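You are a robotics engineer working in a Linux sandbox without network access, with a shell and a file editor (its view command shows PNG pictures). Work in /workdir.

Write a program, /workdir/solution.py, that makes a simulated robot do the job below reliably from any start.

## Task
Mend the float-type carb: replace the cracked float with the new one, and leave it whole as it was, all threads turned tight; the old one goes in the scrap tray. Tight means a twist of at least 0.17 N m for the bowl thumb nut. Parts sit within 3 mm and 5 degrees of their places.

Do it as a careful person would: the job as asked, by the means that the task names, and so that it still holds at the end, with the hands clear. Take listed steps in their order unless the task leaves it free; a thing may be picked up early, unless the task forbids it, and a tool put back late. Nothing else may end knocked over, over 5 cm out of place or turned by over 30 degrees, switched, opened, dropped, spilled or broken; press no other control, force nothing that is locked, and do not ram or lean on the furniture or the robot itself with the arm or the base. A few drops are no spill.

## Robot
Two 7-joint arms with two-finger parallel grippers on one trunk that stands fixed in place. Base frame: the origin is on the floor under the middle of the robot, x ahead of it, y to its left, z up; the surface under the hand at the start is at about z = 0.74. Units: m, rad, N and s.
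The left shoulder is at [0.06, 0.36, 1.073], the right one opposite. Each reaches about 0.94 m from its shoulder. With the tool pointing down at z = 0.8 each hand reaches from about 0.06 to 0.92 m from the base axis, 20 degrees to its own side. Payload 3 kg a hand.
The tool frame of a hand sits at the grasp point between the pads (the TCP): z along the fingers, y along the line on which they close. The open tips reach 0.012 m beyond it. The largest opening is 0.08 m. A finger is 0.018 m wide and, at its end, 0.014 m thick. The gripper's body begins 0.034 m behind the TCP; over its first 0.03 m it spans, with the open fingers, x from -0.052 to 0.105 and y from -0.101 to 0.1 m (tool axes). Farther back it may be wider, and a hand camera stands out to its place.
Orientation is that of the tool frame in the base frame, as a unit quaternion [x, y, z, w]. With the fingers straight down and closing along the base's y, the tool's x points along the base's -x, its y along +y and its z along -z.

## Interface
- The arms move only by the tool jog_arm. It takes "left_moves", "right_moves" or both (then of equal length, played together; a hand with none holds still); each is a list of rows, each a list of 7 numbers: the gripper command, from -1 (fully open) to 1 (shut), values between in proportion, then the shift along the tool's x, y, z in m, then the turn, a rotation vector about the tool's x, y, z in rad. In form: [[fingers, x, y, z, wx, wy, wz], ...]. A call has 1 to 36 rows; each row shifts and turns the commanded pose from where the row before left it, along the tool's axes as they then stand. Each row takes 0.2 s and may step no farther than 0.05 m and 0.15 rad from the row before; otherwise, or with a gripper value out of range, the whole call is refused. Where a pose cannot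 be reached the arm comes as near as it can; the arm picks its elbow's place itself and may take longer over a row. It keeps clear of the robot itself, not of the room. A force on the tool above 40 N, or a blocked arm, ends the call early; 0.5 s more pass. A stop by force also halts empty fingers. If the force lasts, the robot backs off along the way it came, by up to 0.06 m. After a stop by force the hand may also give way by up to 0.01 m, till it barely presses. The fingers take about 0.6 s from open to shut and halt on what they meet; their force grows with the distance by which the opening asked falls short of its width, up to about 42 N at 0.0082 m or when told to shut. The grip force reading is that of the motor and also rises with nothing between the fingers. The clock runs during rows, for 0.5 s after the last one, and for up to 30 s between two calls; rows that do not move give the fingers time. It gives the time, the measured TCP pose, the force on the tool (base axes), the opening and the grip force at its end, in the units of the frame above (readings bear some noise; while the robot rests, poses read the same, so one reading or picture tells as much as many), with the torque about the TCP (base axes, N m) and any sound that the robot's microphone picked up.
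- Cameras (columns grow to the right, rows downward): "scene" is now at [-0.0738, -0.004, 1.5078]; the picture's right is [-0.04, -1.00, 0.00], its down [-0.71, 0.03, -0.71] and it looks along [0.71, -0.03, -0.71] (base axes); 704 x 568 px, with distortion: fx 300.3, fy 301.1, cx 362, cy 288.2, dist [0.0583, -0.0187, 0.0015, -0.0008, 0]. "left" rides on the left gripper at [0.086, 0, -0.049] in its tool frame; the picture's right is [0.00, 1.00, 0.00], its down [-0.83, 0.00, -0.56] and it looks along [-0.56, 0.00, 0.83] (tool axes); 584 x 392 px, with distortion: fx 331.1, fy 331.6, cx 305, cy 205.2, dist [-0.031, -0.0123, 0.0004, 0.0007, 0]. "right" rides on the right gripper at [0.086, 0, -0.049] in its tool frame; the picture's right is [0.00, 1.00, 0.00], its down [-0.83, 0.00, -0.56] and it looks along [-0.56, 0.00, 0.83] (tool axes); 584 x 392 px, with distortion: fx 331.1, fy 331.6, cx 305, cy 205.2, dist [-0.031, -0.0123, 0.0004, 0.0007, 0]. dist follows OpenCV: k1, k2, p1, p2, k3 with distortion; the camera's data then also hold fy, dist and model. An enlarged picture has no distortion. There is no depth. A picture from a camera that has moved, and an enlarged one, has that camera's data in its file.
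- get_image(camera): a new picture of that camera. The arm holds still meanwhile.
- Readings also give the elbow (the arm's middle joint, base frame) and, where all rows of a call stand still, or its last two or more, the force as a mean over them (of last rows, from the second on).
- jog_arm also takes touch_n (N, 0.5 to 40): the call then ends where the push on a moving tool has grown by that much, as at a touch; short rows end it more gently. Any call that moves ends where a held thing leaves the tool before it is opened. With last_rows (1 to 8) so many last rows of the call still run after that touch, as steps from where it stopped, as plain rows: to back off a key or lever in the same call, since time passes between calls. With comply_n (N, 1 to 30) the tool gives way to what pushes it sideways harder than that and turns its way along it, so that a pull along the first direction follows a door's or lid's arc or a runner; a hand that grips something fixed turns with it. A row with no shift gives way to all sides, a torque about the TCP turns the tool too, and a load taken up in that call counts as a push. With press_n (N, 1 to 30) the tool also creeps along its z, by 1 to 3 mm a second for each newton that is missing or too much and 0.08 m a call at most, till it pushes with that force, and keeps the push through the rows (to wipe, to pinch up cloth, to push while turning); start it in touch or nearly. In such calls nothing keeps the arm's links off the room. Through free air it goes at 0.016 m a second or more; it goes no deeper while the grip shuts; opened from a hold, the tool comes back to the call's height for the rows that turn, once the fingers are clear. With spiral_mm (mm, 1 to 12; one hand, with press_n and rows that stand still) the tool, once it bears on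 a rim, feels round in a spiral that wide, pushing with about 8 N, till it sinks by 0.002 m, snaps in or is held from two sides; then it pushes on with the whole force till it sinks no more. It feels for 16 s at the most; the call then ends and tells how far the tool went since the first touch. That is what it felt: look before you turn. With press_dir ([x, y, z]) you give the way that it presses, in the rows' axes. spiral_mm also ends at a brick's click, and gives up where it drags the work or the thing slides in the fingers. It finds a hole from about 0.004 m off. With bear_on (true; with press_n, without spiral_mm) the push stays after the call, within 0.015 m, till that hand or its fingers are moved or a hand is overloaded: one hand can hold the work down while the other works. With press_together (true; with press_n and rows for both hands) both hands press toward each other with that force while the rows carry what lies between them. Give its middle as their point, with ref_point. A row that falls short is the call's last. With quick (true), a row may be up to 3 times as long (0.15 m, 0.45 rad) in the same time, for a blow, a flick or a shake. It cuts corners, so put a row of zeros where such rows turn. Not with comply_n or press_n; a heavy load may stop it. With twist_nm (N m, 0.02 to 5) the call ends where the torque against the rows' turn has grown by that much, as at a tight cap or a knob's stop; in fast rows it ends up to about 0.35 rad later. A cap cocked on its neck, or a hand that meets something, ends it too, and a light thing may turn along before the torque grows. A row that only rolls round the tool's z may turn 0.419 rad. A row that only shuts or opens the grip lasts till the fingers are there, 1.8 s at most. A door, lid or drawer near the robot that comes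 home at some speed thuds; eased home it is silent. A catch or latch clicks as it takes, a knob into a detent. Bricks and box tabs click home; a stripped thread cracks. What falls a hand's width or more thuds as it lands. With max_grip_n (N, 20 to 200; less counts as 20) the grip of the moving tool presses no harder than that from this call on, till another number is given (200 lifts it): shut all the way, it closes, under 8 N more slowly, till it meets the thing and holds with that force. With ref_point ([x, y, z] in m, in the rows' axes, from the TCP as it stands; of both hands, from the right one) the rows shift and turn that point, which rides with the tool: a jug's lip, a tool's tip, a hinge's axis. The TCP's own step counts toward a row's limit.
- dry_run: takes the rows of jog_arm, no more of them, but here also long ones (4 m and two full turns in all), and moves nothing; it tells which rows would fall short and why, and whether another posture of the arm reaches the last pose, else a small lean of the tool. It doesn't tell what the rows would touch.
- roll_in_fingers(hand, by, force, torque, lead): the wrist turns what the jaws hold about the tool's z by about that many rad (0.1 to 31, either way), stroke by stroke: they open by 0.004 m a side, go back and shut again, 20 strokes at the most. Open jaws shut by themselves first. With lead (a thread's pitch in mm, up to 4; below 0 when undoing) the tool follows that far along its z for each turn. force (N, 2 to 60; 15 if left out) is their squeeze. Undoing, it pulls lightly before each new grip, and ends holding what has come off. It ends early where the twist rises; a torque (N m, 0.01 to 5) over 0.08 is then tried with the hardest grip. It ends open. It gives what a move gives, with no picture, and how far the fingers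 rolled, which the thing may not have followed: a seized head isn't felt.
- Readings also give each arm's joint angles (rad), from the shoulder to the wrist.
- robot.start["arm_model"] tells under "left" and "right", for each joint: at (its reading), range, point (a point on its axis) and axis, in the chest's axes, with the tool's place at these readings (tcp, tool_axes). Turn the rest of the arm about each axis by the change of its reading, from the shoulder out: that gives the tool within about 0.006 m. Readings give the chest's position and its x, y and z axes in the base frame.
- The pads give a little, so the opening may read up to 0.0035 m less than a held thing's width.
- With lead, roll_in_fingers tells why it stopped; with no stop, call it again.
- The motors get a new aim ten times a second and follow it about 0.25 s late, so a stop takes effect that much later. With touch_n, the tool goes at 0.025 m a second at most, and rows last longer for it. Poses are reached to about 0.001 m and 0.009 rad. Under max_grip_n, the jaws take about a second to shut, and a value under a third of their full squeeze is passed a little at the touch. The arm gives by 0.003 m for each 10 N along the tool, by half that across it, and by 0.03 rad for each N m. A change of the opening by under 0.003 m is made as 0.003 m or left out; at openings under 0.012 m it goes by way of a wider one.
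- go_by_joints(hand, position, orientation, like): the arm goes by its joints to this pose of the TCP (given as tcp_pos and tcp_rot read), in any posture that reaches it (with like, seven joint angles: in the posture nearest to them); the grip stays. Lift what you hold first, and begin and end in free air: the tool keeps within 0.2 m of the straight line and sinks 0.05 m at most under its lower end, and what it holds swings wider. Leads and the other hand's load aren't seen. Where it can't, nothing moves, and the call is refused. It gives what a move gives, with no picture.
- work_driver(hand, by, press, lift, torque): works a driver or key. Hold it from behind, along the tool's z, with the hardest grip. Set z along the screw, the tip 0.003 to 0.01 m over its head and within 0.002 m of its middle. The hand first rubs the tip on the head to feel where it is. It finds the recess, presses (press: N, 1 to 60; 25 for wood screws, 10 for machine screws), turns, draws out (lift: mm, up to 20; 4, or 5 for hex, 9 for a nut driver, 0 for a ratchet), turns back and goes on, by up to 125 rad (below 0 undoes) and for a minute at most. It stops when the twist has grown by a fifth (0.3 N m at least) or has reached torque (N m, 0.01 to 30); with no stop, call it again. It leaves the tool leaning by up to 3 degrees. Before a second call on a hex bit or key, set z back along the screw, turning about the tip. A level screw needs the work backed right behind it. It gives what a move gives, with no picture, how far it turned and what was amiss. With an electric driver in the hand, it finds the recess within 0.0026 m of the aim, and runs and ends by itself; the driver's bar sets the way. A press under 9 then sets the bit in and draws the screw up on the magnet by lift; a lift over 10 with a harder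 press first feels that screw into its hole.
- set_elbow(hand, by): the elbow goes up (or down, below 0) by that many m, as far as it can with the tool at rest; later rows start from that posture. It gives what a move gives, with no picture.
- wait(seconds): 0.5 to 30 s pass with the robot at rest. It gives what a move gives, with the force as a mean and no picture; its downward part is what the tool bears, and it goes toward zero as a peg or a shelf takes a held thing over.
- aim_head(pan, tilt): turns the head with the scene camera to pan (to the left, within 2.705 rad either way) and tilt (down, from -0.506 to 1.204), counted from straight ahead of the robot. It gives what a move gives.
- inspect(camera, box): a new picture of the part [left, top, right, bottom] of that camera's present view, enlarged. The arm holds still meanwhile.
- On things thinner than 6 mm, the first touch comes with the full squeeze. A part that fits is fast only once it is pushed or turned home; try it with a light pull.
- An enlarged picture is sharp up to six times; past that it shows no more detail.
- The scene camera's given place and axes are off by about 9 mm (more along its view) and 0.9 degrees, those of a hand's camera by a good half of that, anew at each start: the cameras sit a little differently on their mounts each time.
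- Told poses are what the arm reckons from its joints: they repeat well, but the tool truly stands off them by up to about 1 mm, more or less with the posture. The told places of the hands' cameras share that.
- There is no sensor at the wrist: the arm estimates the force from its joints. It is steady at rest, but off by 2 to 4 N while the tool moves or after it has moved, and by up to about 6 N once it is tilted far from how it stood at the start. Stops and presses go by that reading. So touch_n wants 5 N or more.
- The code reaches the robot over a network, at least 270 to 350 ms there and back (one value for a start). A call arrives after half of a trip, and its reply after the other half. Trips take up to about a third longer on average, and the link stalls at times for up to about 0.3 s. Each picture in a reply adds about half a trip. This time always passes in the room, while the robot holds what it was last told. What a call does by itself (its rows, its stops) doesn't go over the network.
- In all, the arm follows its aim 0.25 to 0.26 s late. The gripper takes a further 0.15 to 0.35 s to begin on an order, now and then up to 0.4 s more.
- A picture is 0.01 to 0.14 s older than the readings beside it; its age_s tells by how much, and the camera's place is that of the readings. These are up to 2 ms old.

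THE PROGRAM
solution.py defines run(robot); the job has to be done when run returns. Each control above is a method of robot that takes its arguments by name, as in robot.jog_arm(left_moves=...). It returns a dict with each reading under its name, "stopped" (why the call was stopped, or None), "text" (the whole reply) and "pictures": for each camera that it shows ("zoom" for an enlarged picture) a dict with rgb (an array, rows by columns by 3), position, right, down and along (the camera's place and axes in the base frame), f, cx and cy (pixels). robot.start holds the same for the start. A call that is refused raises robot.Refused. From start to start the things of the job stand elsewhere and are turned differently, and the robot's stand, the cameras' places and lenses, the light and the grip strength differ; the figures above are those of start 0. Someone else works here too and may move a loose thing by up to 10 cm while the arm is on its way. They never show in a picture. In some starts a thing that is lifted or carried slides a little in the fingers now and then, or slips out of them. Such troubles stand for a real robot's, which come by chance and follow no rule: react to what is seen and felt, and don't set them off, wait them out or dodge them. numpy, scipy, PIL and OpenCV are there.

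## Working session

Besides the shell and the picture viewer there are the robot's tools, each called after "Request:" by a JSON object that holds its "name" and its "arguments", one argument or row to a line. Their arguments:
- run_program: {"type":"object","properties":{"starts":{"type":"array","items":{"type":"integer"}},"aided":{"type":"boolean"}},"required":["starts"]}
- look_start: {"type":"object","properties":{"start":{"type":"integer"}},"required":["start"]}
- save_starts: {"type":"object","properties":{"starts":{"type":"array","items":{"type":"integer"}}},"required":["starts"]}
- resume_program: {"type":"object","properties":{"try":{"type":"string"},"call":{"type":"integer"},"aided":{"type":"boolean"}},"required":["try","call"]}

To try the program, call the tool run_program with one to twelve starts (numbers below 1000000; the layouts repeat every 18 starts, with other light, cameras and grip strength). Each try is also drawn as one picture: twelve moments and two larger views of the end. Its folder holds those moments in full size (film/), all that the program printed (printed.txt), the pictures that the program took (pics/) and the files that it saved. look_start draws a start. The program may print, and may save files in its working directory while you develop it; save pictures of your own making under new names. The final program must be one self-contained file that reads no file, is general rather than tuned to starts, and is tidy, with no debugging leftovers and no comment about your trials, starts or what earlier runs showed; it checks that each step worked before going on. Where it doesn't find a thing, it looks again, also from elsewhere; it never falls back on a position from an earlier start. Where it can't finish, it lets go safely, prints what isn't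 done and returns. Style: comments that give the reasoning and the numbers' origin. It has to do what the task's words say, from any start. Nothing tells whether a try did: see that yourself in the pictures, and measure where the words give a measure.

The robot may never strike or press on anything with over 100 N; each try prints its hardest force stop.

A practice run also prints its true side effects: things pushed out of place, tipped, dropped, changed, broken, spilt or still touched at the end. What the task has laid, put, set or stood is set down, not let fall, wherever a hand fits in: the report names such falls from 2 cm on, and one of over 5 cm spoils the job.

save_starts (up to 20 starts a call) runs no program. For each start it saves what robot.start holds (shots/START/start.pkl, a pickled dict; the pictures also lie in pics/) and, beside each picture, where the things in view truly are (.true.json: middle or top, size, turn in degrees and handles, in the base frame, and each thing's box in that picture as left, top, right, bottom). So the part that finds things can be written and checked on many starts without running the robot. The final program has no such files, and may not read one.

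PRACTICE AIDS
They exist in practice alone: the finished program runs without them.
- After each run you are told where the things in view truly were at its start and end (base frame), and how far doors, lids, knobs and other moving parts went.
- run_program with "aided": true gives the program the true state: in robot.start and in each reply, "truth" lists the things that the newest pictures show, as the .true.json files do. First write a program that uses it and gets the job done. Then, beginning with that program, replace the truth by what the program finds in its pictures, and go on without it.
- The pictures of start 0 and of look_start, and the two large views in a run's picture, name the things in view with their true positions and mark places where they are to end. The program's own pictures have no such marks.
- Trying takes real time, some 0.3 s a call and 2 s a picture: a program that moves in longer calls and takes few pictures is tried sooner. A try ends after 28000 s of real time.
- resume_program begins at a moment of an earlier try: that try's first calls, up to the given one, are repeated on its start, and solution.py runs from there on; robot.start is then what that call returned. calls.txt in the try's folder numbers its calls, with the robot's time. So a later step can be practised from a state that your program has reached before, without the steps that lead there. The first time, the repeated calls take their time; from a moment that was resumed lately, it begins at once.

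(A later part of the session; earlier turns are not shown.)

```bash
cd /workdir; sed -n 420,820p dev/main.py
```

```text
def find_carbs(view, around, half):
    """Places that look like the carb, best first: a brass bowl over a black plate amid bare wood."""
    step = 0.002
    cells = grid(around, half + 0.1, step)
    light, red, yellow = view.colours(at(cells, around[2]))
    seen = view.inside(view.project(at(cells, around[2])))
    plate = ramp(light, -0.4, -0.7) * ramp(red, 0.25, 0.1) * seen
    wood = ramp(abs(red), 0.15, 0.08) * ramp(abs(yellow), 0.25, 0.15) * ramp(light, -0.7, -0.4) * seen
    bowl = is_brass(*view.colours(at(cells, around[2] + 0.08)))
    score = (ring_mean(plate, 0.03, 0.055, step) * ring_mean(wood, 0.08, 0.1, step)
             * ring_mean(bowl, 0, 0.025, step) * (apart(cells, around) < half))
    return [at(xy, around[2]) for value, xy in peaks(score, cells, 3, 0.08) if value > 0.03]


def find_tray(view, around, half):
    """Middle and turn of the red square tray that is nearest to a place."""
    step = 0.002
    cells = grid(around, half, step)
    rim = at(cells, around[2] + TRAY_RIM)
    seen = view.inside(view.project(rim))
    red = ((is_red(*view.colours(rim)) > 0.5) & seen).astype(np.uint8)
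    red = cv2.morphologyEx(red, cv2.MORPH_OPEN, np.ones((2, 2)))
    found = []
    for contour in cv2.findContours(red, cv2.RETR_EXTERNAL, cv2.CHAIN_APPROX_NONE)[0]:
        corners = cells[contour[:, 0, 1], contour[:, 0, 0]].astype(np.float32)
        middle, sides, degrees = cv2.minAreaRect(corners)
        if 0.085 < min(sides) and max(sides) < 0.14 and cv2.contourArea(corners) > 0.6 * TRAY_SIDE ** 2:
            found.append((at(middle, around[2]), np.radians(degrees)))
    return min(found, key=lambda tray: apart(tray[0], around), default=None)


def bare_room(view, cells, z, step):
    """For each cell: how far bare bench reaches round it."""
    points = at(cells, z)
    light, red, yellow = (cv2.GaussianBlur(c, (0, 0), 1.0) for c in view.colours(points))
    bare = ((np.hypot(*np.gradient(light)) < 0.05) & (abs(red) < 0.15) & (abs(yellow) < 0.25) & (light > -0.8)
            & view.inside(view.project(points)))
    return cv2.distanceTransform(np.pad(bare, 1).astype(np.uint8), cv2.DIST_L2, 5)[1:-1, 1:-1] * step


def stereo(a, b, table):
    """Points that stand above the bench, from two pictures taken side by side."""
    base = np.linalg.norm(b.eye - a.eye)
    right = (b.eye - a.eye) / base
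    down = np.cross(a.axes[:, 2], right)
    down /= np.linalg.norm(down)
    focal = a.focal[0]
    u, v = np.meshgrid(np.arange(-430, 300) / focal, np.arange(-205, 190) / focal)
    rays = u[..., None] * right + v[..., None] * down + np.cross(right, down)
    pixels = a.project(a.eye + rays)
    pair = a.sample(pixels).astype(np.uint8), b.sample(b.project(b.eye + rays)).astype(np.uint8)
    matcher = cv2.StereoSGBM_create(16, 112, 7, P1=1200, P2=4800, disp12MaxDiff=1, uniquenessRatio=10,
                                    speckleWindowSize=120, speckleRange=2, mode=cv2.STEREO_SGBM_MODE_HH)
    shift = matcher.compute(*pair) / 16
    points = a.eye + rays * (focal * base / np.maximum(shift, 1))[..., None]

    def detail(image):
        return cv2.blur(abs(cv2.GaussianBlur(image, (0, 0), 1.2) - cv2.GaussianBlur(image, (0, 0), 5)).mean(2), (7, 7))

    own = a.sample(pixels)
    on_bench = a.eye + rays * ((table - a.eye[2]) / rays[..., 2:])
    matched, as_bench = (detail(own - b.sample(b.project(places))) for places in (points, on_bench))
    as_finger = detail(own - b.sample(pixels))
    valid = (shift > 16) & a.inside(pixels) & b.inside(b.project(points))
    counts, levels = np.histogram(points[valid, 2] - table, np.arange(-0.02, 0.021, 0.002))
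    points = points[valid & (matched < 0.6 * detail(own)) & (np.minimum(as_bench, as_finger) > 1.5 * matched + 0.8)]
    points[:, 2] -= levels[counts.argmax()] + 0.001
    points = points[(points[:, 2] > table + 0.012) & (points[:, 2] < table + 0.2)]
    boxes, counts = np.unique(np.round(points / 0.006), axis=0, return_counts=True)
    return boxes[counts >= 6] * 0.006


# ---------------------------------------------------------------- moving

def clearance(points, pos, rot, opening):
    """The least distance from the points to the hand, on its way in along the fingers."""
    x, y, z = rot.inv().apply(points[apart(points, pos) < 0.25] - pos).T
    jaw = opening / 2
    boxes = ((-0.009, 0.009, jaw, jaw + 0.015, TIP), (-0.012, 0.012, jaw, jaw + 0.027, -0.004),
             (-0.028, 0.028, -1, 0.102, -0.034), (-0.052, 0, -1, 0.016, -0.043),
             (0.072, 0.108, -1, 0.014, -0.048), (0, 0.108, -1, 0.014, -0.066), (-0.05, 0.05, -1, 0.05, -0.11))
    least = 1.0
    for x0, x1, y0, y1, front in boxes:
        gap = np.stack([np.maximum(x0 - x, x - x1), np.maximum(y0 - abs(y), abs(y) - y1), z - front])
        distance = np.linalg.norm(np.maximum(gap, 0), axis=0) + np.minimum(gap.max(0), 0)
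        least = distance.min(initial=least)
    return least


class Hand:
    """One arm with its gripper and camera."""

    def __init__(self, robot, name):
        self.robot, self.name = robot, name
        self.side = 1 if name == 'left' else -1
        self.reading = start = robot.start
        self.shoulder = np.add(start['chest position'], start['arm_model'][name]['point'][0])
        self.yaws = sorted((1.0 * self.side, -3.8 * self.side))
        self.aim = (self.yaw, 0.0)
        self.fingers, self.load = -1.0, None
        self.mount, self.calibrated, self.wood = np.zeros(6), False, None
        self.lens = dict(start['pictures'][name])
        self.lens['position'] = self.lens['position'] - self.pos
        self.lens_rot = self.rot

    @property
    def pos(self):
        return np.array(self.reading[self.name + '_tcp_pos'])

    @property
    def rot(self):
        return Rot.from_quat(self.reading[self.name + '_tcp_rot'])

    @property
    def yaw(self):
        x, y, _ = self.rot.apply([0, 1, 0])
        middle = np.mean(self.yaws)
        return middle + wrap(np.arctan2(-x, y) - middle)

    @property
    def width(self):
        return self.reading[self.name + '_gripper_width']

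    def within_turn(self, yaw):
        """The same direction as a yaw that the wrist can take, or None."""
        yaw = np.mean(self.yaws) + wrap(yaw - np.mean(self.yaws))
        return yaw if self.yaws[0] - 0.3 <= yaw <= self.yaws[1] + 0.3 else None

    def reaches(self, pos, rot=DOWN):
        axis = rot.apply(UP)
        wrist = pos - 0.207 * axis - self.shoulder
        along = wrist @ axis
        return np.hypot(along, np.linalg.norm(wrist - along * axis) - 0.088) < 0.712

    def nearest(self, pos):
        pos = np.array(pos)
        while not self.reaches(pos) and apart(pos, self.shoulder) > 0.5:
            pos[:2] += 0.005 * (self.shoulder - pos)[:2] / apart(pos, self.shoulder)
        return pos

    def play(self, rows, **options):
        """Plays rows of shift and turn; False if they were stopped."""
        rows = [[self.fingers, *map(float, row)] for row in rows]
        for first in range(0, len(rows), 36):
            self.reading = self.robot.jog_arm(**{self.name + '_moves': rows[first:first + 36]}, **options)
            if self.load and not self.holds(self.load):
                self.load = None
                raise Dropped
            if self.reading['stopped']:
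                return False
        return True

    def go(self, pos, yaw=None, tilt=0.0, pace=0.04, **options):
        if yaw is not None:
            self.aim = (yaw, tilt)
        swing = self.aim[0] - self.yaw
        upright = about_z(-self.yaw) * self.rot
        lean = (upright.inv() * orientation(0.0, self.aim[1])).as_rotvec()
        way = pos - self.pos
        way[abs(way) < 0.5 * MM] = 0
        lean[abs(lean) < 0.007] = 0
        swing *= abs(swing) > 0.007
        count = int(max(np.linalg.norm(way) / pace, (abs(swing) + np.linalg.norm(lean)) / 0.145)) + 1
        share = np.linspace(0, 1, count + 1)
        rots = about_z(self.yaw + share * swing) * upright * Rot.from_rotvec(np.outer(share, lean))
        back = rots[:-1].inv()
        return self.play(np.c_[back.apply(way / count), (back * rots[1:]).as_rotvec()], **options)

    def feel_to(self, pos):
        """Goes there unless something is in the way."""
        for _ in range(2):
            if self.go(pos, touch_n=8) or np.linalg.norm(self.pos - pos) < MM:
                return True
        return False

    def touch_down(self, depth, force=6):
        return not self.go(self.pos - depth * UP, pace=1.2 * MM, touch_n=force)

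    def settle(self, pos):
        back = self.rot.inv()
        for _ in range(6):
            error = pos - self.pos
            off = abs(error) > 0.3 * MM
            if not off.any():
                break
            self.play(np.c_[back.apply([3 * MM * off, (0.7 * error - 3 * MM) * off]), np.zeros((2, 3))])

    def rise(self, z):
        """Backs out along the fingers."""
        axis = orientation(*self.aim).apply(UP)
        if self.pos[2] < z - 0.003:
            self.go(self.pos + axis * (z - self.pos[2]) / axis[2])

    def set_opening(self, opening):
        self.fingers = float(np.clip(1 - opening / 0.04, -1, 1))

    def jaws(self, opening, **options):
        self.load = None
        self.set_opening(opening)
        self.play(np.zeros((2, 6)), **options)

    def holds(self, part):
        return abs(self.width - part.width) < 0.002

    def roll(self, angle, pitch=0.0, pace=0.4, **options):
        """Turns clockwise about the fingers' axis, following a thread of that pitch."""
        count = int(np.ceil(abs(angle) / pace - 1e-6)) or 1
        done = self.play([[0, 0, pitch * angle / count / (2 * np.pi), 0, 0, angle / count]] * count, **options)
        self.aim = (self.yaw, 0.0)
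        return done

    def look(self, point=None, half=None):
        """The camera's whole picture, or an enlarged square round a point."""
        if point is None:
            picture = self.robot.get_image(camera=self.name)['pictures'][self.name]
        else:
            turn = self.rot * self.lens_rot.inv()
            lens = {**self.lens, **{key: turn.apply(self.lens[key]) for key in ('position', 'right', 'down', 'along')}}
            lens['position'] = lens['position'] + self.pos
            whole = View(lens, self.rot, self.mount)
            size = np.array(whole.image.shape[1::-1])
            reach = np.clip(half * whole.scale(point), 50, 130) * np.array([size[0] / size[1], 1])
            middle = np.clip(whole.project(point), reach, size - reach)
            box = [int(v) for v in (*(middle - reach), *(middle + reach))]
            picture = self.robot.inspect(camera=self.name, box=box)['pictures']['zoom']
        return View(picture, self.rot, self.mount, self.wood)


# ---------------------------------------------------------------- the job

@dataclass
class Hold:
    """How a part sits in the fingers."""
    offset: np.ndarray
    notch: float


CALIBRATION = ((0, 0, 0, 0.1), (0.5, 0, 0, 0.1), (1, 0, 0, 0.13), (1, 0.05, 0.05, 0.035), (1, 0.05, -0.05, 0.035),
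               (1, 0, 0, 0.024), (0.5, 0, 0, 0.024), (0, 0, 0, 0.024))


def solve_mount(sights, top):
    """The camera's true mount, and the true place of a point seen from several poses."""
    def misfit(x):
        errors = [x[:3] / 0.008, x[3:6] / 0.01]
        for view, seen in sights:
            view.remount(x[:6])
            due = view.local(at(x[6:], top[2]))
            errors.append([*(due[:2] - seen[:2] * due[2] / seen[2]) / (0.15 * MM), (due[2] - seen[2]) / (0.03 * due[2])])
        return np.concatenate(errors)

    result = least_squares(misfit, np.r_[np.zeros(6), top[:2]], x_scale=MM, loss='soft_l1')
    return result.x[:6], at(result.x[6:], top[2]), abs(result.fun[6:]).max()


class Job:
    def __init__(self, robot):
        self.robot = robot
        self.hands = [Hand(robot, 'right'), Hand(robot, 'left')]
        self.parts = self.nut, self.washer, self.bowl, self.old, self.new = make_parts()
        self.table = 0.74
        self.hand = self.worker = self.carb = self.facing = self.tray = self.hold = None
        self.surveys, self.tried, self.tight = [], [], True

    # ------------------------------------------------ getting about

    def travel(self, pos, yaw=0.0, tilt=0.0):
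        hand, level = self.hand, self.table + TRAVEL
        hand.rise(level)
        if pos[2] < level - 0.003 and apart(hand.pos, pos) > 0.003:
            hand.go(at(pos, level), yaw, tilt)
        if not hand.go(pos, yaw, tilt):
            raise Stuck('the arm was blocked on its way')

    def rest(self, hand):
        hand.rise(self.table + TRAVEL + 0.1)
        hand.go(np.array([0.42, 0.46 * hand.side, self.table + 0.34]), 0.0)

    def use(self, hand):
        if hand is not self.hand:
            if self.hand:
                self.rest(self.hand)
            self.hand = hand
        return hand

    def look_from(self, pos, yaw=0.0):
        hand = self.hand
        self.travel(hand.nearest(pos), hand.within_turn(yaw))
        view = hand.look()
        if hand.wood is None:
            view.learn_wood(at(pos, self.table))
            hand.wood = view.wood
        return view

    def on_carb(self, part):
        return part.pos is not None and apart(part.pos, self.carb) < 0.008

    def in_tray(self, pos):
        return self.tray is not None and abs(about_z(-self.tray[1]).apply(pos - self.tray[0])[:2]).max() < 0.04

    def floor(self, pos):
        x, y, _ = about_z(-self.facing).apply(pos - self.carb)
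        on_plate = PLATE[0] < x < PLATE[1] and abs(y) < PLATE[2]
        return self.table + (PLATE[3] if on_plate else TRAY_FLOOR if self.in_tray(pos) else 0)

    def seat(self, part):
        return self.carb + part.seat * UP

    # ------------------------------------------------ learning the place

    def find_carb(self):
        for hand in self.hands:
            self.rest(hand)
        front = np.array([0.62, 0.0, self.table])
        for pan in (0.0, 0.4, -0.4):
            self.robot.aim_head(pan=pan, tilt=0.85)
            view = View(self.robot.inspect(camera='scene', box=[182, 150, 542, 440])['pictures']['zoom'])
            view.learn_wood(front)
            tray = find_tray(view, front, 0.45)
            for guess in find_carbs(view, front, 0.35):
                self.use(min(self.hands, key=lambda hand: max(apart(hand.shoulder, guess), 0.785)
                             + 0.001 * apart(hand.shoulder, tray[0] if tray else guess)))
                for near in find_carbs(self.look_from(guess + [-0.06, 0, 0.26]), guess, 0.08)[:1]:
                    self.nut.pos = near + self.nut.seat * UP
                    sights = self.calibrate(self.nut)
                    if sights:
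                        self.worker, self.tray = self.hand, tray
                        return sights
        raise Stuck('the carb was not found')

    def calibrate(self, part):
        hand, sights = self.hand, []
        top = part.pos + part.height * UP
        hand.set_opening(0.08)
        for half_turns, *offset in CALIBRATION:
            yaw = -hand.side * np.pi * half_turns
            pos = top - orientation(yaw).apply(offset)
            pos[2] = max(pos[2], self.table + 0.135)
            hand.go(hand.nearest(pos), yaw)
            view = hand.look(top, 0.045 if len(sights) < 3 else part.radius + 0.015)
            sighting = locate(view, part, top - part.height * UP, 0.035, slack=0.018)
            if sighting:
                sights.append((view, view.local(sighting.pos + part.height * UP)))
                hand.mount, top, worst = solve_mount(sights, top)
            elif not sights:
                break
        hand.calibrated = len(sights) >= len(CALIBRATION) - 1 and worst < 5
        if not hand.calibrated:
            hand.mount = np.zeros(6)
            return None
        part.pos = top - part.height * UP
        return sights

    def measure_carb(self):
        sights, hand, nut = self.find_carb(), self.hand, self.nut
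        hand.jaws(0)
        hand.go(nut.pos + (nut.height + TIP + 0.007) * UP)
        if not hand.touch_down(0.025):
            raise Stuck('the thumb nut was not felt where it was seen')
        hand.mount, top, _ = solve_mount(sights, at(nut.pos, hand.pos[2] - TIP))
        self.table = top[2] - nut.height - nut.seat
        self.carb = at(top, self.table)
        for part in (nut, self.washer, self.bowl, self.old):
            part.pos = self.seat(part)
        hand.set_opening(0.08)
        view = self.look_from(self.carb + [-0.02, 0, 0.24])
        self.facing = plate_direction(view, self.carb)

    def viewpoints(self, last):
        """Places to look from, the likeliest first."""
        if last is not None:
            yield at(last, self.table + TRAVEL), 0.0
            yield at(last, self.table + 0.26) + [-0.12, 0, 0], 0.0
        for x, y, yaw in ((-0.1, 0, 0), (-0.06, 0.16, 0), (-0.06, -0.16, 0), (-0.03, 0, np.pi),
                          (-0.28, 0.15, 0), (-0.28, -0.15, 0), (-0.15, 0.36, 0), (-0.15, -0.36, 0)):
            yield self.carb + [x, y, 0.26], yaw

    def find_tray(self):
        for pos, yaw in self.viewpoints(self.tray[0] if self.tray else None):
            for _ in range(2):
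                tray = find_tray(self.look_from(pos + [-0.02, 0, 0.02], yaw), at(pos, self.table), 0.3)
                if tray is None:
                    break
                self.tray = tray
                pos, yaw = at(tray[0], self.table + TRAVEL), 0.0
                if apart(self.hand.pos, self.hand.nearest(pos)) < 0.05:
                    return
        raise Stuck('the scrap tray was not found')

    def spot_on_stud(self, part):
        """The part's place if it is on the stud, from an enlarged picture."""
        view = self.hand.look(self.seat(part) + part.height * UP, part.radius + 0.02)
        sighting = best_of((fit(view, part, self.carb + z * UP, ON_STUD)
                            for z in np.arange(part.seat, max(part.guided, part.seat + 0.02) + 0.003, 0.002)), 0.4)
        if sighting and part is self.new:
            part.notch = notch_direction(view, part, sighting.pos)
        return sighting and sighting.pos

    def spot(self, view, part):
        """The part's place, if this picture shows it lying about."""
```

```bash
cd /workdir; sed -n 820,1210p dev/main.py
```

```text
        """The part's place, if this picture shows it lying about."""
        def unhidden(cells):
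            share = (0.085 - part.height) / (view.eye[2] - self.table - part.height)
            return (apart(cells + share * (view.eye[:2] - cells), self.carb) > 0.02) & (apart(cells, self.carb) > 0.02)

        def on_floor(guess):
            ray = view.eye - guess - part.height * UP
            return guess + ray * (self.floor(guess + ray * 0.005 / ray[2]) - self.table) / ray[2]

        middle = view.eye + view.axes[:, 2] * (self.table - view.eye[2]) / view.axes[2, 2]
        sighting = best_of(fit(view, part, on_floor(guess), STANDING)
                           for guess in guesses(view, part, at(middle, self.table), 0.27, allowed=unhidden))
        return sighting and sighting.pos

    def find(self, part):
        if part.pos is not None and apart(part.pos, self.carb) < 0.03:
            self.use(self.worker)
            for aside in (0.0, 0.8, 1.6):
                self.travel(self.carb + TRAVEL * UP, self.hand.within_turn(self.facing + aside * self.hand.side))
                found = self.spot_on_stud(part)
                if found is not None:
                    part.pos = found
                    return
        for pos, yaw in self.viewpoints(part.pos):
            found = self.spot(self.look_from(pos, yaw), part)
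            if found is None:
                continue
            if part.pos is None or apart(found, part.pos) > 0.006:
                aside = np.copysign(0.05, (found - self.hand.pos)[1])
                self.look_from(self.hand.pos + [0, aside, 0], yaw)
                if not locate(self.hand.look(found, part.radius + 0.015), part, found, 0.003):
                    continue
            part.pos = found
            return
        raise Stuck(f'the {part.name} was not found')

    def known_shapes(self, without):
        """Points on the carb, the tray and the parts."""
        body = [polyline(rectangle(-0.034, 0.034, 0.029, z), 0.004)[0] for z in (0.02, 0.04, 0.056)]
        body += [polyline([(0, -0.043, 0.045), (0, 0.036, 0.045)], 0.004)[0], circle(0.029) + 0.06 * UP,
                 polyline([(0, 0, 0.06), (0, 0, STUD_TIP)], 0.004)[0], polyline([(-0.02, 0, 0.06), (-0.02, 0, 0.078)], 0.004)[0]]
        shapes = [self.carb + about_z(self.facing).apply(np.concatenate(body))]
        if self.tray:
            half = TRAY_SIDE / 2
            shapes += [self.tray[0] + about_z(self.tray[1]).apply(polyline(rectangle(-half, half, half, z), 0.004)[0])
                       for z in (TRAY_RIM / 2, TRAY_RIM)]
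        shapes += [part.pos + circle(part.radius) + z * UP for part in self.parts
                   if part is not without and part.pos is not None for z in (part.height / 2, part.height)]
        return np.concatenate(shapes)

    def obstacles(self, around, without):
        """Points on all that stands near a place."""
        cloud = next((cloud for place, cloud in self.surveys if apart(place, around) < 0.1), None)
        if cloud is None:
            pos = self.hand.nearest(at(around, self.table + 0.24) + [-0.04, -0.02 * self.hand.side, 0])
            views = [self.look_from(pos + [0, 0.04 * self.hand.side * i, 0]) for i in (0, 1)]
            cloud = stereo(*views[::self.hand.side], self.table)
            known = [(self.carb, 0.06)] + [(p.pos, p.radius + 0.012) for p in self.parts if p.pos is not None]
            for middle, radius in known + ([(self.tray[0], 0.08)] if self.tray else []):
                cloud = cloud[apart(cloud, middle) > radius]
            self.surveys.append((around, cloud))
        return np.concatenate([cloud, self.known_shapes(without)])

    # ------------------------------------------------ taking and leaving parts

    def grasp_height(self, part, tilt):
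        return part.grip - TIP + TIP * np.cos(tilt) + 0.009 * abs(np.sin(tilt))

    def mounting_yaw(self, notch):
        """The worker's yaw that brings a notch, at that angle from the hand's yaw, over the key."""
        return self.worker.within_turn(self.facing + np.pi - notch)

    def choose_grasp(self, part, to_carb):
        points, options = self.obstacles(part.pos, part), []
        for hand in self.hands:
            for tilt in (0.0, 0.35, -0.35, 0.7):
                pos = part.pos + self.grasp_height(part, tilt) * UP
                for yaw in np.radians(np.arange(-220, 221, 10)):
                    rot = orientation(yaw, tilt)
                    if not hand.yaws[0] <= yaw <= hand.yaws[1] or not hand.reaches(pos, rot):
                        continue
                    room = clearance(points, pos, rot, part.width + 0.014)
                    cost = 0.02 * abs(yaw) + 2 * abs(tilt) + np.interp(room, [-0.02, 0, 0.004, 0.02], [20, 3, 0.8, 0])
                    cost += 0.2 * (hand is not self.hand)
                    cost += 2 * sum(apart(p, pos) < 0.005 and h is hand and t == tilt and abs(wrap(y - yaw)) < 0.3
                                    for p, h, y, t in self.tried)
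                    if to_carb:
                        cost += 0.5 * (not self.fit_to_mount(hand, part, yaw, tilt))
                    elif part is self.old and self.tray:
                        cost += 0.5 * (not hand.reaches(self.tray[0] + 0.025 * UP))
                    options.append((cost, room, hand, yaw, tilt))
        if not options:
            raise Stuck(f'the {part.name} is out of reach')
        return min(options, key=lambda option: option[0])[2:]

    def fit_to_mount(self, hand, part, yaw, tilt):
        notch = part.notch - yaw
        return hand is self.worker and tilt == 0 and (
            part is not self.new or abs(np.sin(notch)) < 0.75 and self.mounting_yaw(notch) is not None)

    def look_closely(self, part):
        view = self.hand.look(part.pos + part.height * UP, part.radius + 0.015)
        sighting = locate(view, part, part.pos, 0.012)
        if sighting and part is self.new:
            part.notch = notch_direction(view, part, sighting.pos)
        return sighting

    def close_on(self, part):
        hand = self.hand
        hand.jaws(0, max_grip_n=42)
        if not hand.holds(part):
            hand.jaws(part.width + 0.014)
            return False
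        offset = hand.rot.inv().apply(part.pos - hand.pos) * [1, 0, 1]
        self.hold = Hold(offset, part.notch - hand.yaw)
        hand.load = part
        return True

    def take(self, part, to_carb):
        """Picks a part up from where it lies."""
        if part is self.new:
            self.travel(self.hand.nearest(at(part.pos, self.table + TRAVEL)))
            self.look_closely(part)
        hand, yaw, tilt = self.choose_grasp(part, to_carb)
        self.use(hand)
        if not hand.calibrated:
            self.find(part)
            self.calibrate(part)
            return False
        self.tried.append((part.pos, hand, yaw, tilt))
        axis, above = orientation(yaw, tilt).apply(UP), self.grasp_height(part, tilt) * UP
        hand.set_opening(part.width + 0.014)
        self.travel(part.pos + above + axis * (self.table + TRAVEL - (part.pos + above)[2]) / axis[2], yaw, tilt)
        sighting = self.look_closely(part)
        if sighting is None:
            return False
        part.pos = sighting.pos
        pos = part.pos + above
        clear = hand.feel_to(pos - axis * (part.height - part.grip + TIP + 0.012))
        if clear:
            sighting = locate(hand.look(part.pos + part.height * UP, part.radius + 0.015), part, part.pos, 0.012)
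            if sighting is None or apart(sighting.pos, part.pos) > 0.002:
                return False
            clear = hand.feel_to(pos - 0.003 * axis)
        if not clear:
            return False
        if part is self.washer:
            hand.touch_down(0.006)
            hand.settle(hand.pos + 0.001 * UP)
        else:
            hand.go(pos)
        return self.close_on(part)

    def grip_on_stud(self, part, yaw):
        hand = self.use(self.worker)
        pos = at(self.carb, part.pos[2] + part.grip)
        hand.set_opening(part.width + 0.014)
        self.travel(at(pos, self.table + TRAVEL), yaw)
        if not hand.feel_to(pos + 0.002 * UP):
            return False
        hand.go(pos)
        return self.close_on(part)

    def take_off(self, part):
        """Lifts a part off the stud."""
        hand = self.worker
        if not self.grip_on_stud(part, hand.yaws[0] if part is self.nut else 0.0):
            return False
        if part is self.nut and not self.unscrew():
            return False
        if not hand.go(at(self.carb, self.table + STUD_TIP + part.grip + 0.006), touch_n=15):
            hand.jaws(part.width + 0.014)
            return False
        return True

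    def set_down(self, part, place, yaw, points=None):
        """Lowers the held part onto a level place and lets go if it stands there."""
        hand, tilt = self.hand, self.hand.aim[1]
        pos = place - orientation(yaw, tilt).apply(self.hold.offset)
        axis = orientation(yaw, tilt).apply(UP)
        self.travel(pos + axis * (self.table + TRAVEL - pos[2]) / axis[2], yaw, tilt)
        hand.feel_to(pos - 0.008 * axis)
        touched = hand.touch_down(0.013)
        error = hand.pos[2] - pos[2]
        if not (touched and -0.003 < error < 0.008):
            return False
        part.pos = place
        hand.jaws(part.width + 0.008)
        return True

    def park(self, part):
        hand = self.hand
        users = [hand, self.worker if part is not self.old else self.hands[0]]
        for x, y in ((-0.13, 0), (-0.22, 0.1), (-0.22, -0.1), (-0.13, 0), (-0.28, 0)):
            wanted = self.carb + [x, y, 0]
            self.travel(at(wanted, self.table + TRAVEL) + [-0.02, 0, 0], 0.0, hand.aim[1])
            cells = grid(wanted, 0.2, 0.002)
            room = bare_room(hand.look(), cells, self.table, 0.002)
            places = at(cells[::4, ::4][room[::4, ::4] > part.radius + 0.022], self.table)
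            points = self.obstacles(wanted, part)
            for place in places[np.argsort(apart(places, wanted))]:
                pos = place + part.grip * UP
                if (apart(place, wanted) < 0.16 and all(user.reaches(pos) for user in users)
                        and clearance(points, pos, orientation(0.0, hand.aim[1]), part.width + 0.014) > 0.015):
                    if self.set_down(part, place, 0.0):
                        return
                    break
        raise Stuck(f'no free place was found for the {part.name}')

    def scrap(self, part):
        hand = self.hand
        for _ in range(3):
            self.find_tray()
            place = self.tray[0] + TRAY_FLOOR * UP
            pos = place + part.grip * UP
            if not hand.reaches(pos):
                break
            points = self.obstacles(place, part)
            yaw = max(np.arange(*hand.yaws, 0.1), key=lambda y: min(
                clearance(points, pos, orientation(y), part.width + 0.008), 0.012) - 0.001 * abs(y))
            if self.set_down(part, place, yaw):
                return
        self.park(part)

    def put_on(self, part):
        """Lowers the held part over the stud to its seat."""
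        hand, hold = self.hand, self.hold
        yaw = self.mounting_yaw(hold.notch) if part is self.new else hand.yaws[1] if part is self.nut else 0.0

        origin = self.carb - orientation(yaw).apply(hold.offset)

        def height():
            return hand.pos[2] - origin[2]

        self.travel(origin + (STUD_TIP + 0.015) * UP, yaw)
        hand.feel_to(origin + (STUD_TIP + 0.005) * UP)
        hand.settle(origin + (STUD_TIP + 0.005) * UP)
        goal, slack = (THREAD_START, 0.001) if part is self.nut else (part.seat, 0.005)
        for _ in range(3):
            hand.touch_down(height() - goal + 0.004, 8)
            if height() < goal + slack:
                break
            if part is self.new and height() < KEY_TOP + 0.004:
                self.feel_for_key(origin[2] + KEY_TOP - 0.006)
            else:
                hand.play(np.zeros((2, 6)), press_n=8, spiral_mm=2.5)
        if height() > goal + 0.005 or part is self.nut and not self.screw_on():
            hand.go(at(hand.pos, origin[2] + STUD_TIP + 0.008), touch_n=15)
            return self.park(part)
        part.pos = self.seat(part)
        hand.jaws(part.width + 0.01)

    def feel_for_key(self, sunk):
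        """Turns the float to and fro under a light push till the hand has sunk to that height."""
        hand, start = self.hand, self.hand.yaw
        for tenths in (*range(1, 4), *range(4, -8, -1), *range(-8, 9)):
            if hand.pos[2] < sunk:
                break
            hand.roll(hand.yaw - start - tenths / 10, pace=0.025, press_n=6)

    def key_error(self):
        return wrap(self.new.notch - self.facing - np.pi)

    def trim(self):
        """Turns the seated float to the middle of its play on the key."""
        if self.grip_on_stud(self.new, 0.0):
            self.hand.roll(np.clip(self.key_error(), -0.12, 0.12), pace=0.02)
            self.hand.jaws(self.new.width + 0.01)

    # ------------------------------------------------ the thread

    def comes_away(self):
        """Pulls lightly at the held nut; True if it follows."""
        hand = self.hand
        before = hand.pos[2]
        hand.play([[0, 0, -0.002, 0, 0, 0]] * 2)
        free = hand.pos[2] - before > 0.0015
        if not free:
            hand.play([[0, 0, 0.004, 0, 0, 0]])
        return free

    def grip_anew(self, yaw, z):
        hand = self.hand
        hand.jaws(self.nut.width + 0.011)
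        hand.roll(hand.yaw - yaw)
        hand.go(at(self.carb, z))
        hand.jaws(0)
        return hand.holds(self.nut)

    def unscrew(self):
        hand, nut = self.hand, self.nut
        low, high = hand.yaws
        for stroke in range(12):
            if stroke and not self.grip_anew(low, nut.pos[2] + nut.grip):
                break
            before = hand.yaw
            hand.roll(before - high, PITCH)
            nut.pos = nut.pos + PITCH * (hand.yaw - before) / (2 * np.pi) * UP
            if nut.pos[2] > self.table + STUD_TIP - 0.004 and self.comes_away() and hand.holds(nut):
                hand.load = nut
                return True
        hand.jaws(nut.width + 0.011)
        return False

    def screw_on(self):
        hand, nut = self.hand, self.nut
        low, high = hand.yaws
        for _ in range(3):
            hand.roll(hand.yaw - low, PITCH, press_n=5)
            if not self.comes_away():
                break
            hand.roll(hand.yaw - high)
            hand.touch_down(0.008, 8)
        else:
            return False
        height = self.table + THREAD_START - 0.5 * PITCH
        for _ in range(14):
            self.grip_anew(high, max(height, self.seat(nut)[2]) + nut.grip)
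            before = hand.yaw
            ran = hand.roll(before - low, PITCH, twist_nm=0.25)
            height -= PITCH * (before - hand.yaw) / (2 * np.pi)
            if not ran and height < self.seat(nut)[2] + 0.0015:
                break
        self.tight = self.tighten()
        return True

    def tighten(self):
        hand, nut = self.hand, self.nut
        for _ in range(5):
            self.grip_anew(np.mean(hand.yaws) + 1.2, self.seat(nut)[2] + nut.grip)
            hand.roll(1.2, pace=0.15)
            hand.reading = self.robot.roll_in_fingers(hand=hand.name, by=3.0, force=42, torque=0.22, lead=PITCH / MM)
            if hand.reading['stopped'] and abs(hand.reading['fingers rolled']) < 0.6:
                return True
        return False

    # ------------------------------------------------ the steps

    def move(self, part, goal):
        """One try at taking a part and bringing it to its goal, or at least to a better place."""
        if not (self.take_off(part) if self.on_carb(part) else self.take(part, goal == 'carb')):
            return
        hand = self.hand
        if goal == 'tray' and hand.aim[1] == 0 and hand.reaches(self.tray[0] + 0.025 * UP):
            self.scrap(part)
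        elif goal == 'carb' and not self.on_carb(part) and self.fit_to_mount(hand, part, *hand.aim):
            self.put_on(part)
        else:
            self.park(part)

    def bring(self, part, goal):
        """Brings a part to the 'bench', the 'tray' or the 'carb', and sees that it is there."""
        self.tried = []
        for attempt in range(12):
            if attempt or not self.on_carb(part):
                self.find(part)
            if self.on_carb(part):
                if goal == 'carb' and abs(part.pos[2] - self.seat(part)[2]) < 0.003:
                    if part is not self.new or abs(self.key_error()) < np.radians(2.5):
                        return
                    self.trim()
                    continue
            elif goal == 'bench' or goal == 'tray' and self.in_tray(part.pos):
                return
            try:
                self.move(part, goal)
            except Dropped:
                print(f'The {part.name} slipped out of the fingers.')
                part.pos = at(self.hand.pos, self.table)
                self.hand.set_opening(0.06)
        raise Stuck(f'the {part.name} could not be brought to the {goal}')

    def run(self):
        self.measure_carb()
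        self.find_tray()
        self.find(self.new)
        self.obstacles(self.carb + [-0.14, 0, 0], None)
        for part in (self.nut, self.washer, self.bowl):
            self.bring(part, 'bench')
        self.bring(self.old, 'tray')
        for part in (self.new, self.bowl, self.washer, self.nut):
            self.bring(part, 'carb')
        self.rest(self.hand)


def run(robot):
    job = Job(robot)
    try:
        job.run()
    except Stuck as trouble:
        print('Not done:', trouble)
```

```bash
cd /workdir; cat dev/debug.py; cat dev/vl.py; cat dev/ed.py; cat dev/t24.py; cat dev/sm.py; cat build.sh hl.sh lib.sh; ls runs
```

```text
# ================= practice-only logging =================
import pickle as _pk, traceback as _tb, time as _tm
np.set_printoptions(precision=4, suppress=True, linewidth=220)
_L = dict(views=[], text=[], t=0.0, truth={}, depth=0, calls=0)
_NAMES = {'thumb nut': 'bowl thumb nut', 'fibre washer': 'fiber washer'}
def _say(*a):
    _L['text'].append(f"{_L['calls']:3d} {_L['t']:6.1f} " + ' ' * _L['depth'] + ' '.join(str(x) for x in a))
def _s(x):
    if isinstance(x, Part): return x.name
    if isinstance(x, Hand): return x.name
    if isinstance(x, View): return f"v{getattr(x,'id','?')}"
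    if isinstance(x, Sighting): return f"S({x.pos} lean={np.degrees(x.lean).round(1)} e={x.edges:.2f} c={x.colour:.2f})"
    if isinstance(x, (float, np.floating)): return f'{x:.4g}'
    if isinstance(x, np.ndarray): return str(x) if x.size < 8 else f'<{x.shape}>'
    if isinstance(x, (tuple, list)): return '(' + ','.join(_s(y) for y in x[:4]) + ')'
    if callable(x): return 'fn'
    return str(x)
def _true(part):
    t = _L['truth'].get(_NAMES.get(part.name, part.name))
    return '' if t is None else f"TRUE {t['centre'][:2]} z{t['foot_top_z']} yaw{t['yaw']} tilt{t['tilt']}"
class _Proxy:
    def __init__(s, robot): s._r = robot; s.start = robot.start; s.Refused = robot.Refused
    def __getattr__(s, name):
        f = getattr(s._r, name)
        def call(**k):
            r = f(**k); _L['calls'] += 1
            if 't' in r: _L['t'] = r['t']
            if r.get('pictures'): _L['truth'] = {t['name']: t for t in r.get('truth', []) if 'centre' in t}
            if name == 'roll_in_fingers': _say('roll', k, {a: b for a, b in r.items() if not a.startswith(('left', 'right', 'chest', 'head', 'text', 'truth', 'pictures'))})
            if name == 'jog_arm':
                h = 'left' if 'left_moves' in k else 'right'; rows = k[h + '_moves']
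                o = {a: b for a, b in k.items() if not a.endswith('moves')}
                R = Rot.from_quat(r[h + '_tcp_rot']); ax = R.apply(UP); y = R.apply([0, 1, 0])
                _say('.', h[0], len(rows), o or '', np.array(r[h + '_tcp_pos']), f"y{np.arctan2(-y[0],y[1]):.2f} ax{ax[0]:.3f},{ax[1]:.3f}", 'F', r[h + '_wrist_force'], 'Tz', r[h + '_torque'][2],
                     'w', r[h + '_gripper_width'], 'STOP ' + r['stopped'][8:90] if r['stopped'] else '')
                for l in r['text'].split('\n'):
                    if not l.startswith(('t:', 'left_', 'right_', 'chest', 'head pan', 'left joints allow', 'right joints allow', 'stops so far', 'stopped in')): _say('   |', l[:200])
            return r
        return call
_vinit = View.__init__
def _view_init(self, picture, *a, **k):
    _vinit(self, picture, *a, **k)
    if _L.get('lens') is not None and any(picture['rgb'] is r for r in _L['lens']): return
    self.id = len(_L['views'])
    p = {a: b for a, b in picture.items() if a != 'rgb'}
    _L['views'].append(dict(pic=p, jpg=cv2.imencode('.jpg', picture['rgb'][..., ::-1], [1, 96, cv2.IMWRITE_JPEG_SAMPLING_FACTOR, cv2.IMWRITE_JPEG_SAMPLING_FACTOR_444])[1].tobytes(), tool=self.tool.as_quat(),
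                            mount=a[1] if len(a) > 1 else np.zeros(6), wood=self.wood, truth=_L['truth'], call=_L['calls'], uses=[],
                            hand=getattr(_L['job'].hand, 'name', None), tcp=getattr(_L['job'].hand, 'pos', None)))
View.__init__ = _view_init
def _trace(owner, name, enter=True):
    f = owner[name] if isinstance(owner, dict) else getattr(owner, name)
    def g(*a, **k):
        args = a if isinstance(owner, dict) else a[1:]
        head = name + ' ' + ' '.join(_s(x) for x in args)
        if enter: _say('>', head)
        _L['depth'] += 1; t0 = _tm.process_time()
        try: r = f(*a, **k)
        finally: _L['depth'] -= 1
        part = next((x for x in args if isinstance(x, Part)), None); view = next((x for x in args if isinstance(x, View)), None)
        if view is not None and hasattr(view, 'id'):
            _L['views'][view.id]['uses'].append((name, [x.name if isinstance(x, Part) else x for x in args if not isinstance(x, View) and not callable(x)], vars(r) if isinstance(r, Sighting) else r if name != 'stereo' else None))
            _L['views'][view.id]['wood'] = view.wood
        if not enter or r is not None: _say('<', name if enter else head, '=', _s(r), _true(part) if part is not None and not enter else '', f'[{_tm.process_time()-t0:.1f}s]' if not enter else '')
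        return r
    if isinstance(owner, dict): owner[name] = g
    else: setattr(owner, name, g)
for _n in ('locate', 'plate_direction', 'notch_direction', 'find_carbs', 'find_tray', 'stereo', 'bare_room', 'locate_on_edge'):
    if _n in globals(): _trace(globals(), _n, False)
_fit = fit
def fit(view, part, pos, spread, **k):
    r = _fit(view, part, pos, spread, **k)
    if hasattr(view, 'id'): _L['views'][view.id]['uses'].append(('fit', [part.name, pos, spread], vars(r)))
    return r
_solve = solve_mount
def solve_mount(sights, top):
    r = _solve(sights, top)
    if len(sights) > 6: _say('mount', (r[0][:3] * 1e3).round(2), np.degrees(r[0][3:]).round(2), r[1], round(r[2], 1))
    return r
for _n in ('spot', 'spot_on_stud', 'choose_grasp', 'comes_away'): _trace(Job, _n, False)
for _n in [n for n in vars(Job) if n in ('measure_carb', 'calibrate', 'find_tray', 'find', 'take', 'take_off', 'set_down', 'park', 'scrap', 'put_on', 'unscrew', 'screw_on', 'bring', 'tighten', 'trim', 'feel_for_key', 'topple', 'right_up', 'seat_on', 'finish')]: _trace(Job, _n)
_play = Hand.play
def _hand_play(self, rows, **k):
    part, before = self.load, self.pos
    try: return _play(self, rows, **k)
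    except Dropped:
        _say('DROP', part.name, 'between', before, self.pos); print('DROP', _L['calls'], part.name, before.round(3), self.pos.round(3)); raise
Hand.play = _hand_play
_jinit = Job.__init__
def _job_init(self, robot):
    _L['job'] = self; _L['lens'] = [robot.start['pictures'][h]['rgb'] for h in ('left', 'right')]
    _jinit(self, robot)
Job.__init__ = _job_init
_run = run
def run(robot):
    try: _run(_Proxy(robot))
    except Exception:
        _say(_tb.format_exc()); print(_tb.format_exc()[-500:])
    finally:
        j = _L['job']
        open('log.txt', 'w').write('\n'.join(_L['text']) + '\n')
        _pk.dump(dict(views=_L['views'], carb=j.carb, table=j.table, facing=j.facing, mounts={h.name: h.mount for h in j.hands}), open('views.pkl', 'wb'))
        print('t', _L['t'], 'calls', _L['calls'])
import sys,pickle; sys.path.insert(0,'/workdir/dev')
import numpy as np, cv2
import main
from main import *
np.set_printoptions(precision=4,suppress=True,linewidth=200)
def loadv(run):
    d=pickle.load(open(f'/workdir/runs/{run}/views.pkl','rb')); V=[]
    for e in d['views']:
        pic=dict(e['pic'],rgb=cv2.imdecode(np.frombuffer(e['jpg'],np.uint8),1)[...,::-1].copy())
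        v=View(pic,Rot.from_quat(e['tool']),e['mount'],e['wood']); v.e=e; V.append(v)
    d['V']=V
    return d
def overlay(v,part=None,pos=None,lean=(0,0),k=1):
    im=cv2.resize(v.picture['rgb'],None,fx=k,fy=k,interpolation=cv2.INTER_CUBIC).copy()
    if part is not None:
        pts,_=part.outline(v.eye-pos); top=part.height*UP
        P=pos+top+Rot.from_rotvec([*lean,0]).apply(pts-top)
        for p in v.project(P): cv2.circle(im,tuple(int(a) for a in np.round((p+0.5)*k-0.5)),1,(0,255,0),-1)
    return im
def sheet(ims,out,cols=3,w=584,labels=None):
    ims=[cv2.resize(i,(w,int(i.shape[0]*w/i.shape[1])),interpolation=cv2.INTER_AREA) for i in ims]
    h=max(i.shape[0] for i in ims); rows=-(-len(ims)//cols)
    W=np.zeros((h*rows,w*cols,3),np.uint8)
    for k,i in enumerate(ims):
        i=i.copy()
        if labels: cv2.putText(i,str(labels[k]),(3,14),0,0.5,(255,0,255),1)
        W[k//cols*h:k//cols*h+i.shape[0],k%cols*w:k%cols*w+w]=i
    cv2.imwrite(out,W[...,::-1])
if __name__=='__main__':
    d=loadv(sys.argv[1]); ids=[int(a) for a in sys.argv[4:]]
    sheet([d['V'][i].picture['rgb'] for i in ids],'/workdir/pics/s.png',int(sys.argv[2]),int(sys.argv[3]),ids)
class Ed:
    def __init__(s, path='/workdir/dev/main.py'): s.path=path; s.s=open(path).read()
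    def rep(s,a,b):
        assert s.s.count(a)==1, (s.s.count(a), a)
        s.s=s.s.replace(a,b)
    def all(s,a,b):
        assert a in s.s, a
        s.s=s.s.replace(a,b)
    def between(s,a,b,new):
        assert s.s.count(a)==1, (s.s.count(a), a)
        i=s.s.index(a); j=s.s.index(b,i); s.s=s.s[:i]+new+s.s[j:]
    def __enter__(s): return s
    def __exit__(s,t,*a):
        if t is None: open(s.path,'w').write(s.s)
# new locate against the results of the old one, on saved views
import sys,glob,time
from vl import *
parts={p.name:p for p in make_parts()}
rows=[]
for r in sorted(glob.glob('/workdir/runs/022*/views.pkl')):
    run=r.split('/')[-2]; d=loadv(run)
    for i,v in enumerate(d['V']):
        for u in v.e['uses']:
            if u[0]!='locate': continue
            name,around,radius=u[1][:3]; part=parts[name]; cal=radius>0.03; t0=time.time()
            poses=[(around+z*UP,UP) for z in (np.arange(-0.018,0.019,0.006) if cal else [0])]
            s=locate(v,part,poses,radius,UPRIGHT if cal else STANDING); o=u[2]
            if (s is None)!=(o is None): print(run,i,name,'cal' if cal else '','old',o and round(o['edges'],2),'new',s and round(s.edges,2)); continue
            if s is None: continue
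            dp=np.linalg.norm(v.project(s.pos+part.height*UP)-v.project(o['pos']+part.height*UP))/v.scale(s.pos)*1e3
            rows.append((name+(' cal' if cal else ''),dp,s.edges-o['edges'],s.edges,s.colour,time.time()-t0))
            if dp>0.5: print(run,i,name,cal,'moved',round(dp,2),round(o['edges'],2),round(s.edges,2))
for n in sorted({r[0] for r in rows}):
    a=np.array([r[1:] for r in rows if r[0]==n]); print(n,len(a),'dp',a[:,0].mean().round(2),a[:,0].max().round(2),'de',a[:,1].mean().round(3),a[:,1].min().round(2),'emin',a[:,2].min().round(2),'cmin',a[:,3].min().round(2),'t',a[:,4].mean().round(2))
"""summary of runs: drops and where things landed, last truth, counts of steps"""
import sys,glob,pickle,re,collections
for pat in sys.argv[1:]:
  for r in sorted(glob.glob(f'/workdir/runs/{pat}*/log.txt')):
    run=r.split('/')[-2]; L=open(r).read().split('\n'); d=pickle.load(open(r.replace('log.txt','views.pkl'),'rb'))
    last={}
    for v in d['views']:
        for n in ('new float','float bowl','fiber washer','bowl thumb nut'):
            if n in v['truth']: last[n]=v['truth'][n]
    c=collections.Counter(m.group(1) for l in L for m in [re.search(r'> (take|take_off|park|put_on|trim|feel_for_key|calibrate|scrap) ',l)] if m)
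    sp=sum('spiral_mm' in l for l in L); rolls=[re.search(r"rolled': ([-0-9.]+)",l).group(1) for l in L if 'roll {' in l]
    print(run[4:],' '.join(f"{k}{v}" for k,v in c.items() if v!={'take':4,'take_off':4,'park':3,'put_on':4,'calibrate':1,'scrap':1}.get(k)),f'spiral{sp}' if sp else '','rolls',*rolls,'|',
          ' '.join(f"{n.split()[-1]}:z{t['foot_top_z'][0]}"+(f" TILT{t['tilt']}" if t['tilt'] else '')+(f" y{t['yaw']:.0f}" if n=='new float' else '') for n,t in last.items()))
    for l in L:
        if ' DROP ' in l:
            call=int(l.split()[0]); name=re.search(r'DROP (.*) between',l).group(1); n={'thumb nut':'bowl thumb nut','fibre washer':'fiber washer'}.get(name,name)
            t=next((v['truth'][n] for v in d['views'] if v['call']>call and n in v['truth']),None)
            print('    drop',call,name,re.sub(r' +',' ',l.split('between')[1]),'->',t and (t['centre'],t['tilt']))
#!/bin/bash
cat dev/main.py dev/debug.py > solution.py; python -c "import ast;ast.parse(open('solution.py').read())"
#!/bin/bash
# outline of a run: steps only.  usage: hl.sh run [from] [to]
awk -v a=${2:-0} -v b=${3:-9999} '$1>=a && $1<=b' runs/$1/log.txt | grep -vE '^ *[0-9]+ +[0-9.]+ +\. ' | grep -vE "bare_room|stereo|< take|> find|find_tray|comes_away = False" | sed 's/   */ /g; s/ \[[0-9].[0-9]s\]//; s/lean=\[ *-\?0\. *-\?0\. *\]//; s/float64//g; s/ tilt0//' | cut -c1-${4:-150}
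L () 
{ 
    awk -v a=$2 -v b=$3 '$1>=a && $1<=b' runs/$1/log.txt | sed 's/   */ /g' | cut -c1-${4:-170}
}
002_start0
003_start0
004_start0
005_start0
006_start0
007_start0
008_start0
009_start0
010_start0
011_start1
011_start10
011_start11
011_start3
011_start5
011_start7
012_start15
012_start7
013_start15
014_start15
015_start15
016_start1
016_start2
016_start6
016_start7
017_start1
017_start3
017_start6
017_start7
018_start1
019_start1
020_start0
020_start12
020_start4
020_start5
020_start8
020_start9
021_start9
022_start10
022_start11
022_start13
022_start14
022_start15
022_start16
022_start17
022_start2
022_start21
022_start22
022_start24
022_start25
023_start17
```

```bash
cd /workdir; python dev/sm.py 016 017 018 019 020 021 022 023 2>&1 | cut -c1-200; cat runs/022_start15/printed.txt | tail -20; ls runs/022_start15
```

```text
start1 take_off5 park5 take17  rolls | float:z0.802 y-90 bowl:z0.798 washer:z0.837 nut:z0.74
start2 take15 put_on3  rolls | float:z0.802 y-88 bowl:z0.798 washer:z0.837 nut:z0.74
start6 calibrate4 park4 take11  rolls | float:z0.74 y30 bowl:z0.74 washer:z0.74 nut:z0.74
start7 take15 put_on3  rolls | float:z0.802 y-90 bowl:z0.798 washer:z0.837 nut:z0.74
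start1 park4 take5 put_on5  rolls | float:z0.802 y-92 bowl:z0.798 washer:z0.836 nut:z0.84
start3 take3 put_on3  rolls | float:z0.802 y-91 bowl:z0.798 washer:z0.837 nut:z0.74
start6 calibrate2 park8 take11 put_on9  rolls | float:z0.802 y-92 bowl:z0.798 washer:z0.836 nut:z0.84
start7 park4 take6 put_on5  rolls | float:z0.802 TILT180 y92 bowl:z0.798 washer:z0.836 nut:z0.84
start0 take5  rolls 0.297 0.035 | float:z0.802 y-89 bowl:z0.798 washer:z0.836 nut:z0.84
start12 park4 take6 put_on5 spiral1 rolls 0.262 0.017 | float:z0.802 y-90 bowl:z0.798 washer:z0.836 nut:z0.84
    drop 229 fibre washer  [0.5323 0.0482 0.7527] [0.5323 0.048 0.8998] -> ([0.533, 0.048, 0.742], 0)
start4 calibrate2 park6 take9 put_on5 feel_for_key4 trim2  rolls 0.663 0.035 | float:z0.802 y-85 bowl:z0.798 washer:z0.836 nut:z0.84
start5 park4 take6  rolls 0.192 0.017 | float:z0.802 y-91 bowl:z0.798 washer:z0.836 nut:z0.84
start8 calibrate2 park4 take6  rolls 0.035 | float:z0.802 y-90 bowl:z0.798 washer:z0.836 nut:z0.84
start9   rolls 0.541 0.017 | float:z0.802 y-90 bowl:z0.798 washer:z0.836 nut:z0.84
start10   rolls 0.0 | float:z0.802 y-90 bowl:z0.798 washer:z0.836 nut:z0.84
start11 calibrate2 park4 take6  rolls 1.868 0.0 | float:z0.802 y-90 bowl:z0.798 washer:z0.836 nut:z0.84
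    drop 87 thumb nut  [0.719 0.0993 0.9004] [0.599 0.0992 0.9002] -> ([0.653, 0.157, 0.747], 0)
start13   rolls 0.035 | float:z0.802 y-90 bowl:z0.798 washer:z0.836 nut:z0.84
start14 calibrate2 park6 take8  rolls 0.367 0.384 0.401 0.0 | float:z0.802 y-90 bowl:z0.798 washer:z0.836 nut:z0.84
start15 take_off1 park1  rolls | float:z0.74 y-25 bowl:z0.798 washer:z0.836 nut:z0.735 TILT90
    drop 87 thumb nut  [ 0.6694 -0.0005 0.9001] [ 0.6019 -0.0003 0.9001] -> ([0.597, -0.021, 0.752], 90)
start16 park5 take10 put_on7  rolls 0.035 | float:z0.802 y-90 bowl:z0.798 washer:z0.836 TILT180 nut:z0.84
    drop 240 fibre washer  [0.5424 0.0178 0.9 ] [0.7213 0.0496 0.9016] -> ([0.592, -0.055, 0.742], 0)
    drop 264 fibre washer  [ 0.5926 -0.0544 0.9013] [0.7208 0.0497 0.9013] -> ([0.637, -0.068, 0.742], 180)
    drop 334 thumb nut  [0.5915 0.0179 0.9003] [0.6299 0.0282 0.9001] -> ([0.623, 0.027, 0.747], 0)
start17 calibrate2 take5  rolls 0.367 0.384 0.384 0.489 0.367 | float:z0.802 y-90 bowl:z0.798 washer:z0.836 nut:z0.84
start2   rolls 0.035 | float:z0.802 y-90 bowl:z0.798 washer:z0.836 nut:z0.84
    drop 104 fibre washer  [0.57 0.0012 0.9017] [0.5825 0.0485 0.9005] -> ([0.58, 0.039, 0.742], 0)
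start21 calibrate2 park7 take10 feel_for_key1  rolls | float:z0.802 y-89 bowl:z0.798 washer:z0.837 nut:z0.74 TILT180
    drop 336 thumb nut  [ 0.6189 -0.0316 0.7548] [ 0.6188 -0.0319 0.8995] -> ([0.618, -0.071, 0.747], 180)
start22 park4 take5  rolls 0.035 | float:z0.802 y-90 bowl:z0.798 washer:z0.836 nut:z0.84
start24   rolls 0.035 | float:z0.802 y-89 bowl:z0.798 washer:z0.836 nut:z0.84
start25   rolls 0.017 | float:z0.802 y-90 bowl:z0.798 washer:z0.836 nut:z0.84
DROP 87 thumb nut [ 0.669 -0.     0.9  ] [ 0.602 -0.     0.9  ]
The thumb nut slipped out of the fingers.
Not done: the thumb nut was not found
t 204.1 calls 107
calls.txt
film
film.png
log.txt
pics
printed.txt
solution.py
views.pkl
```

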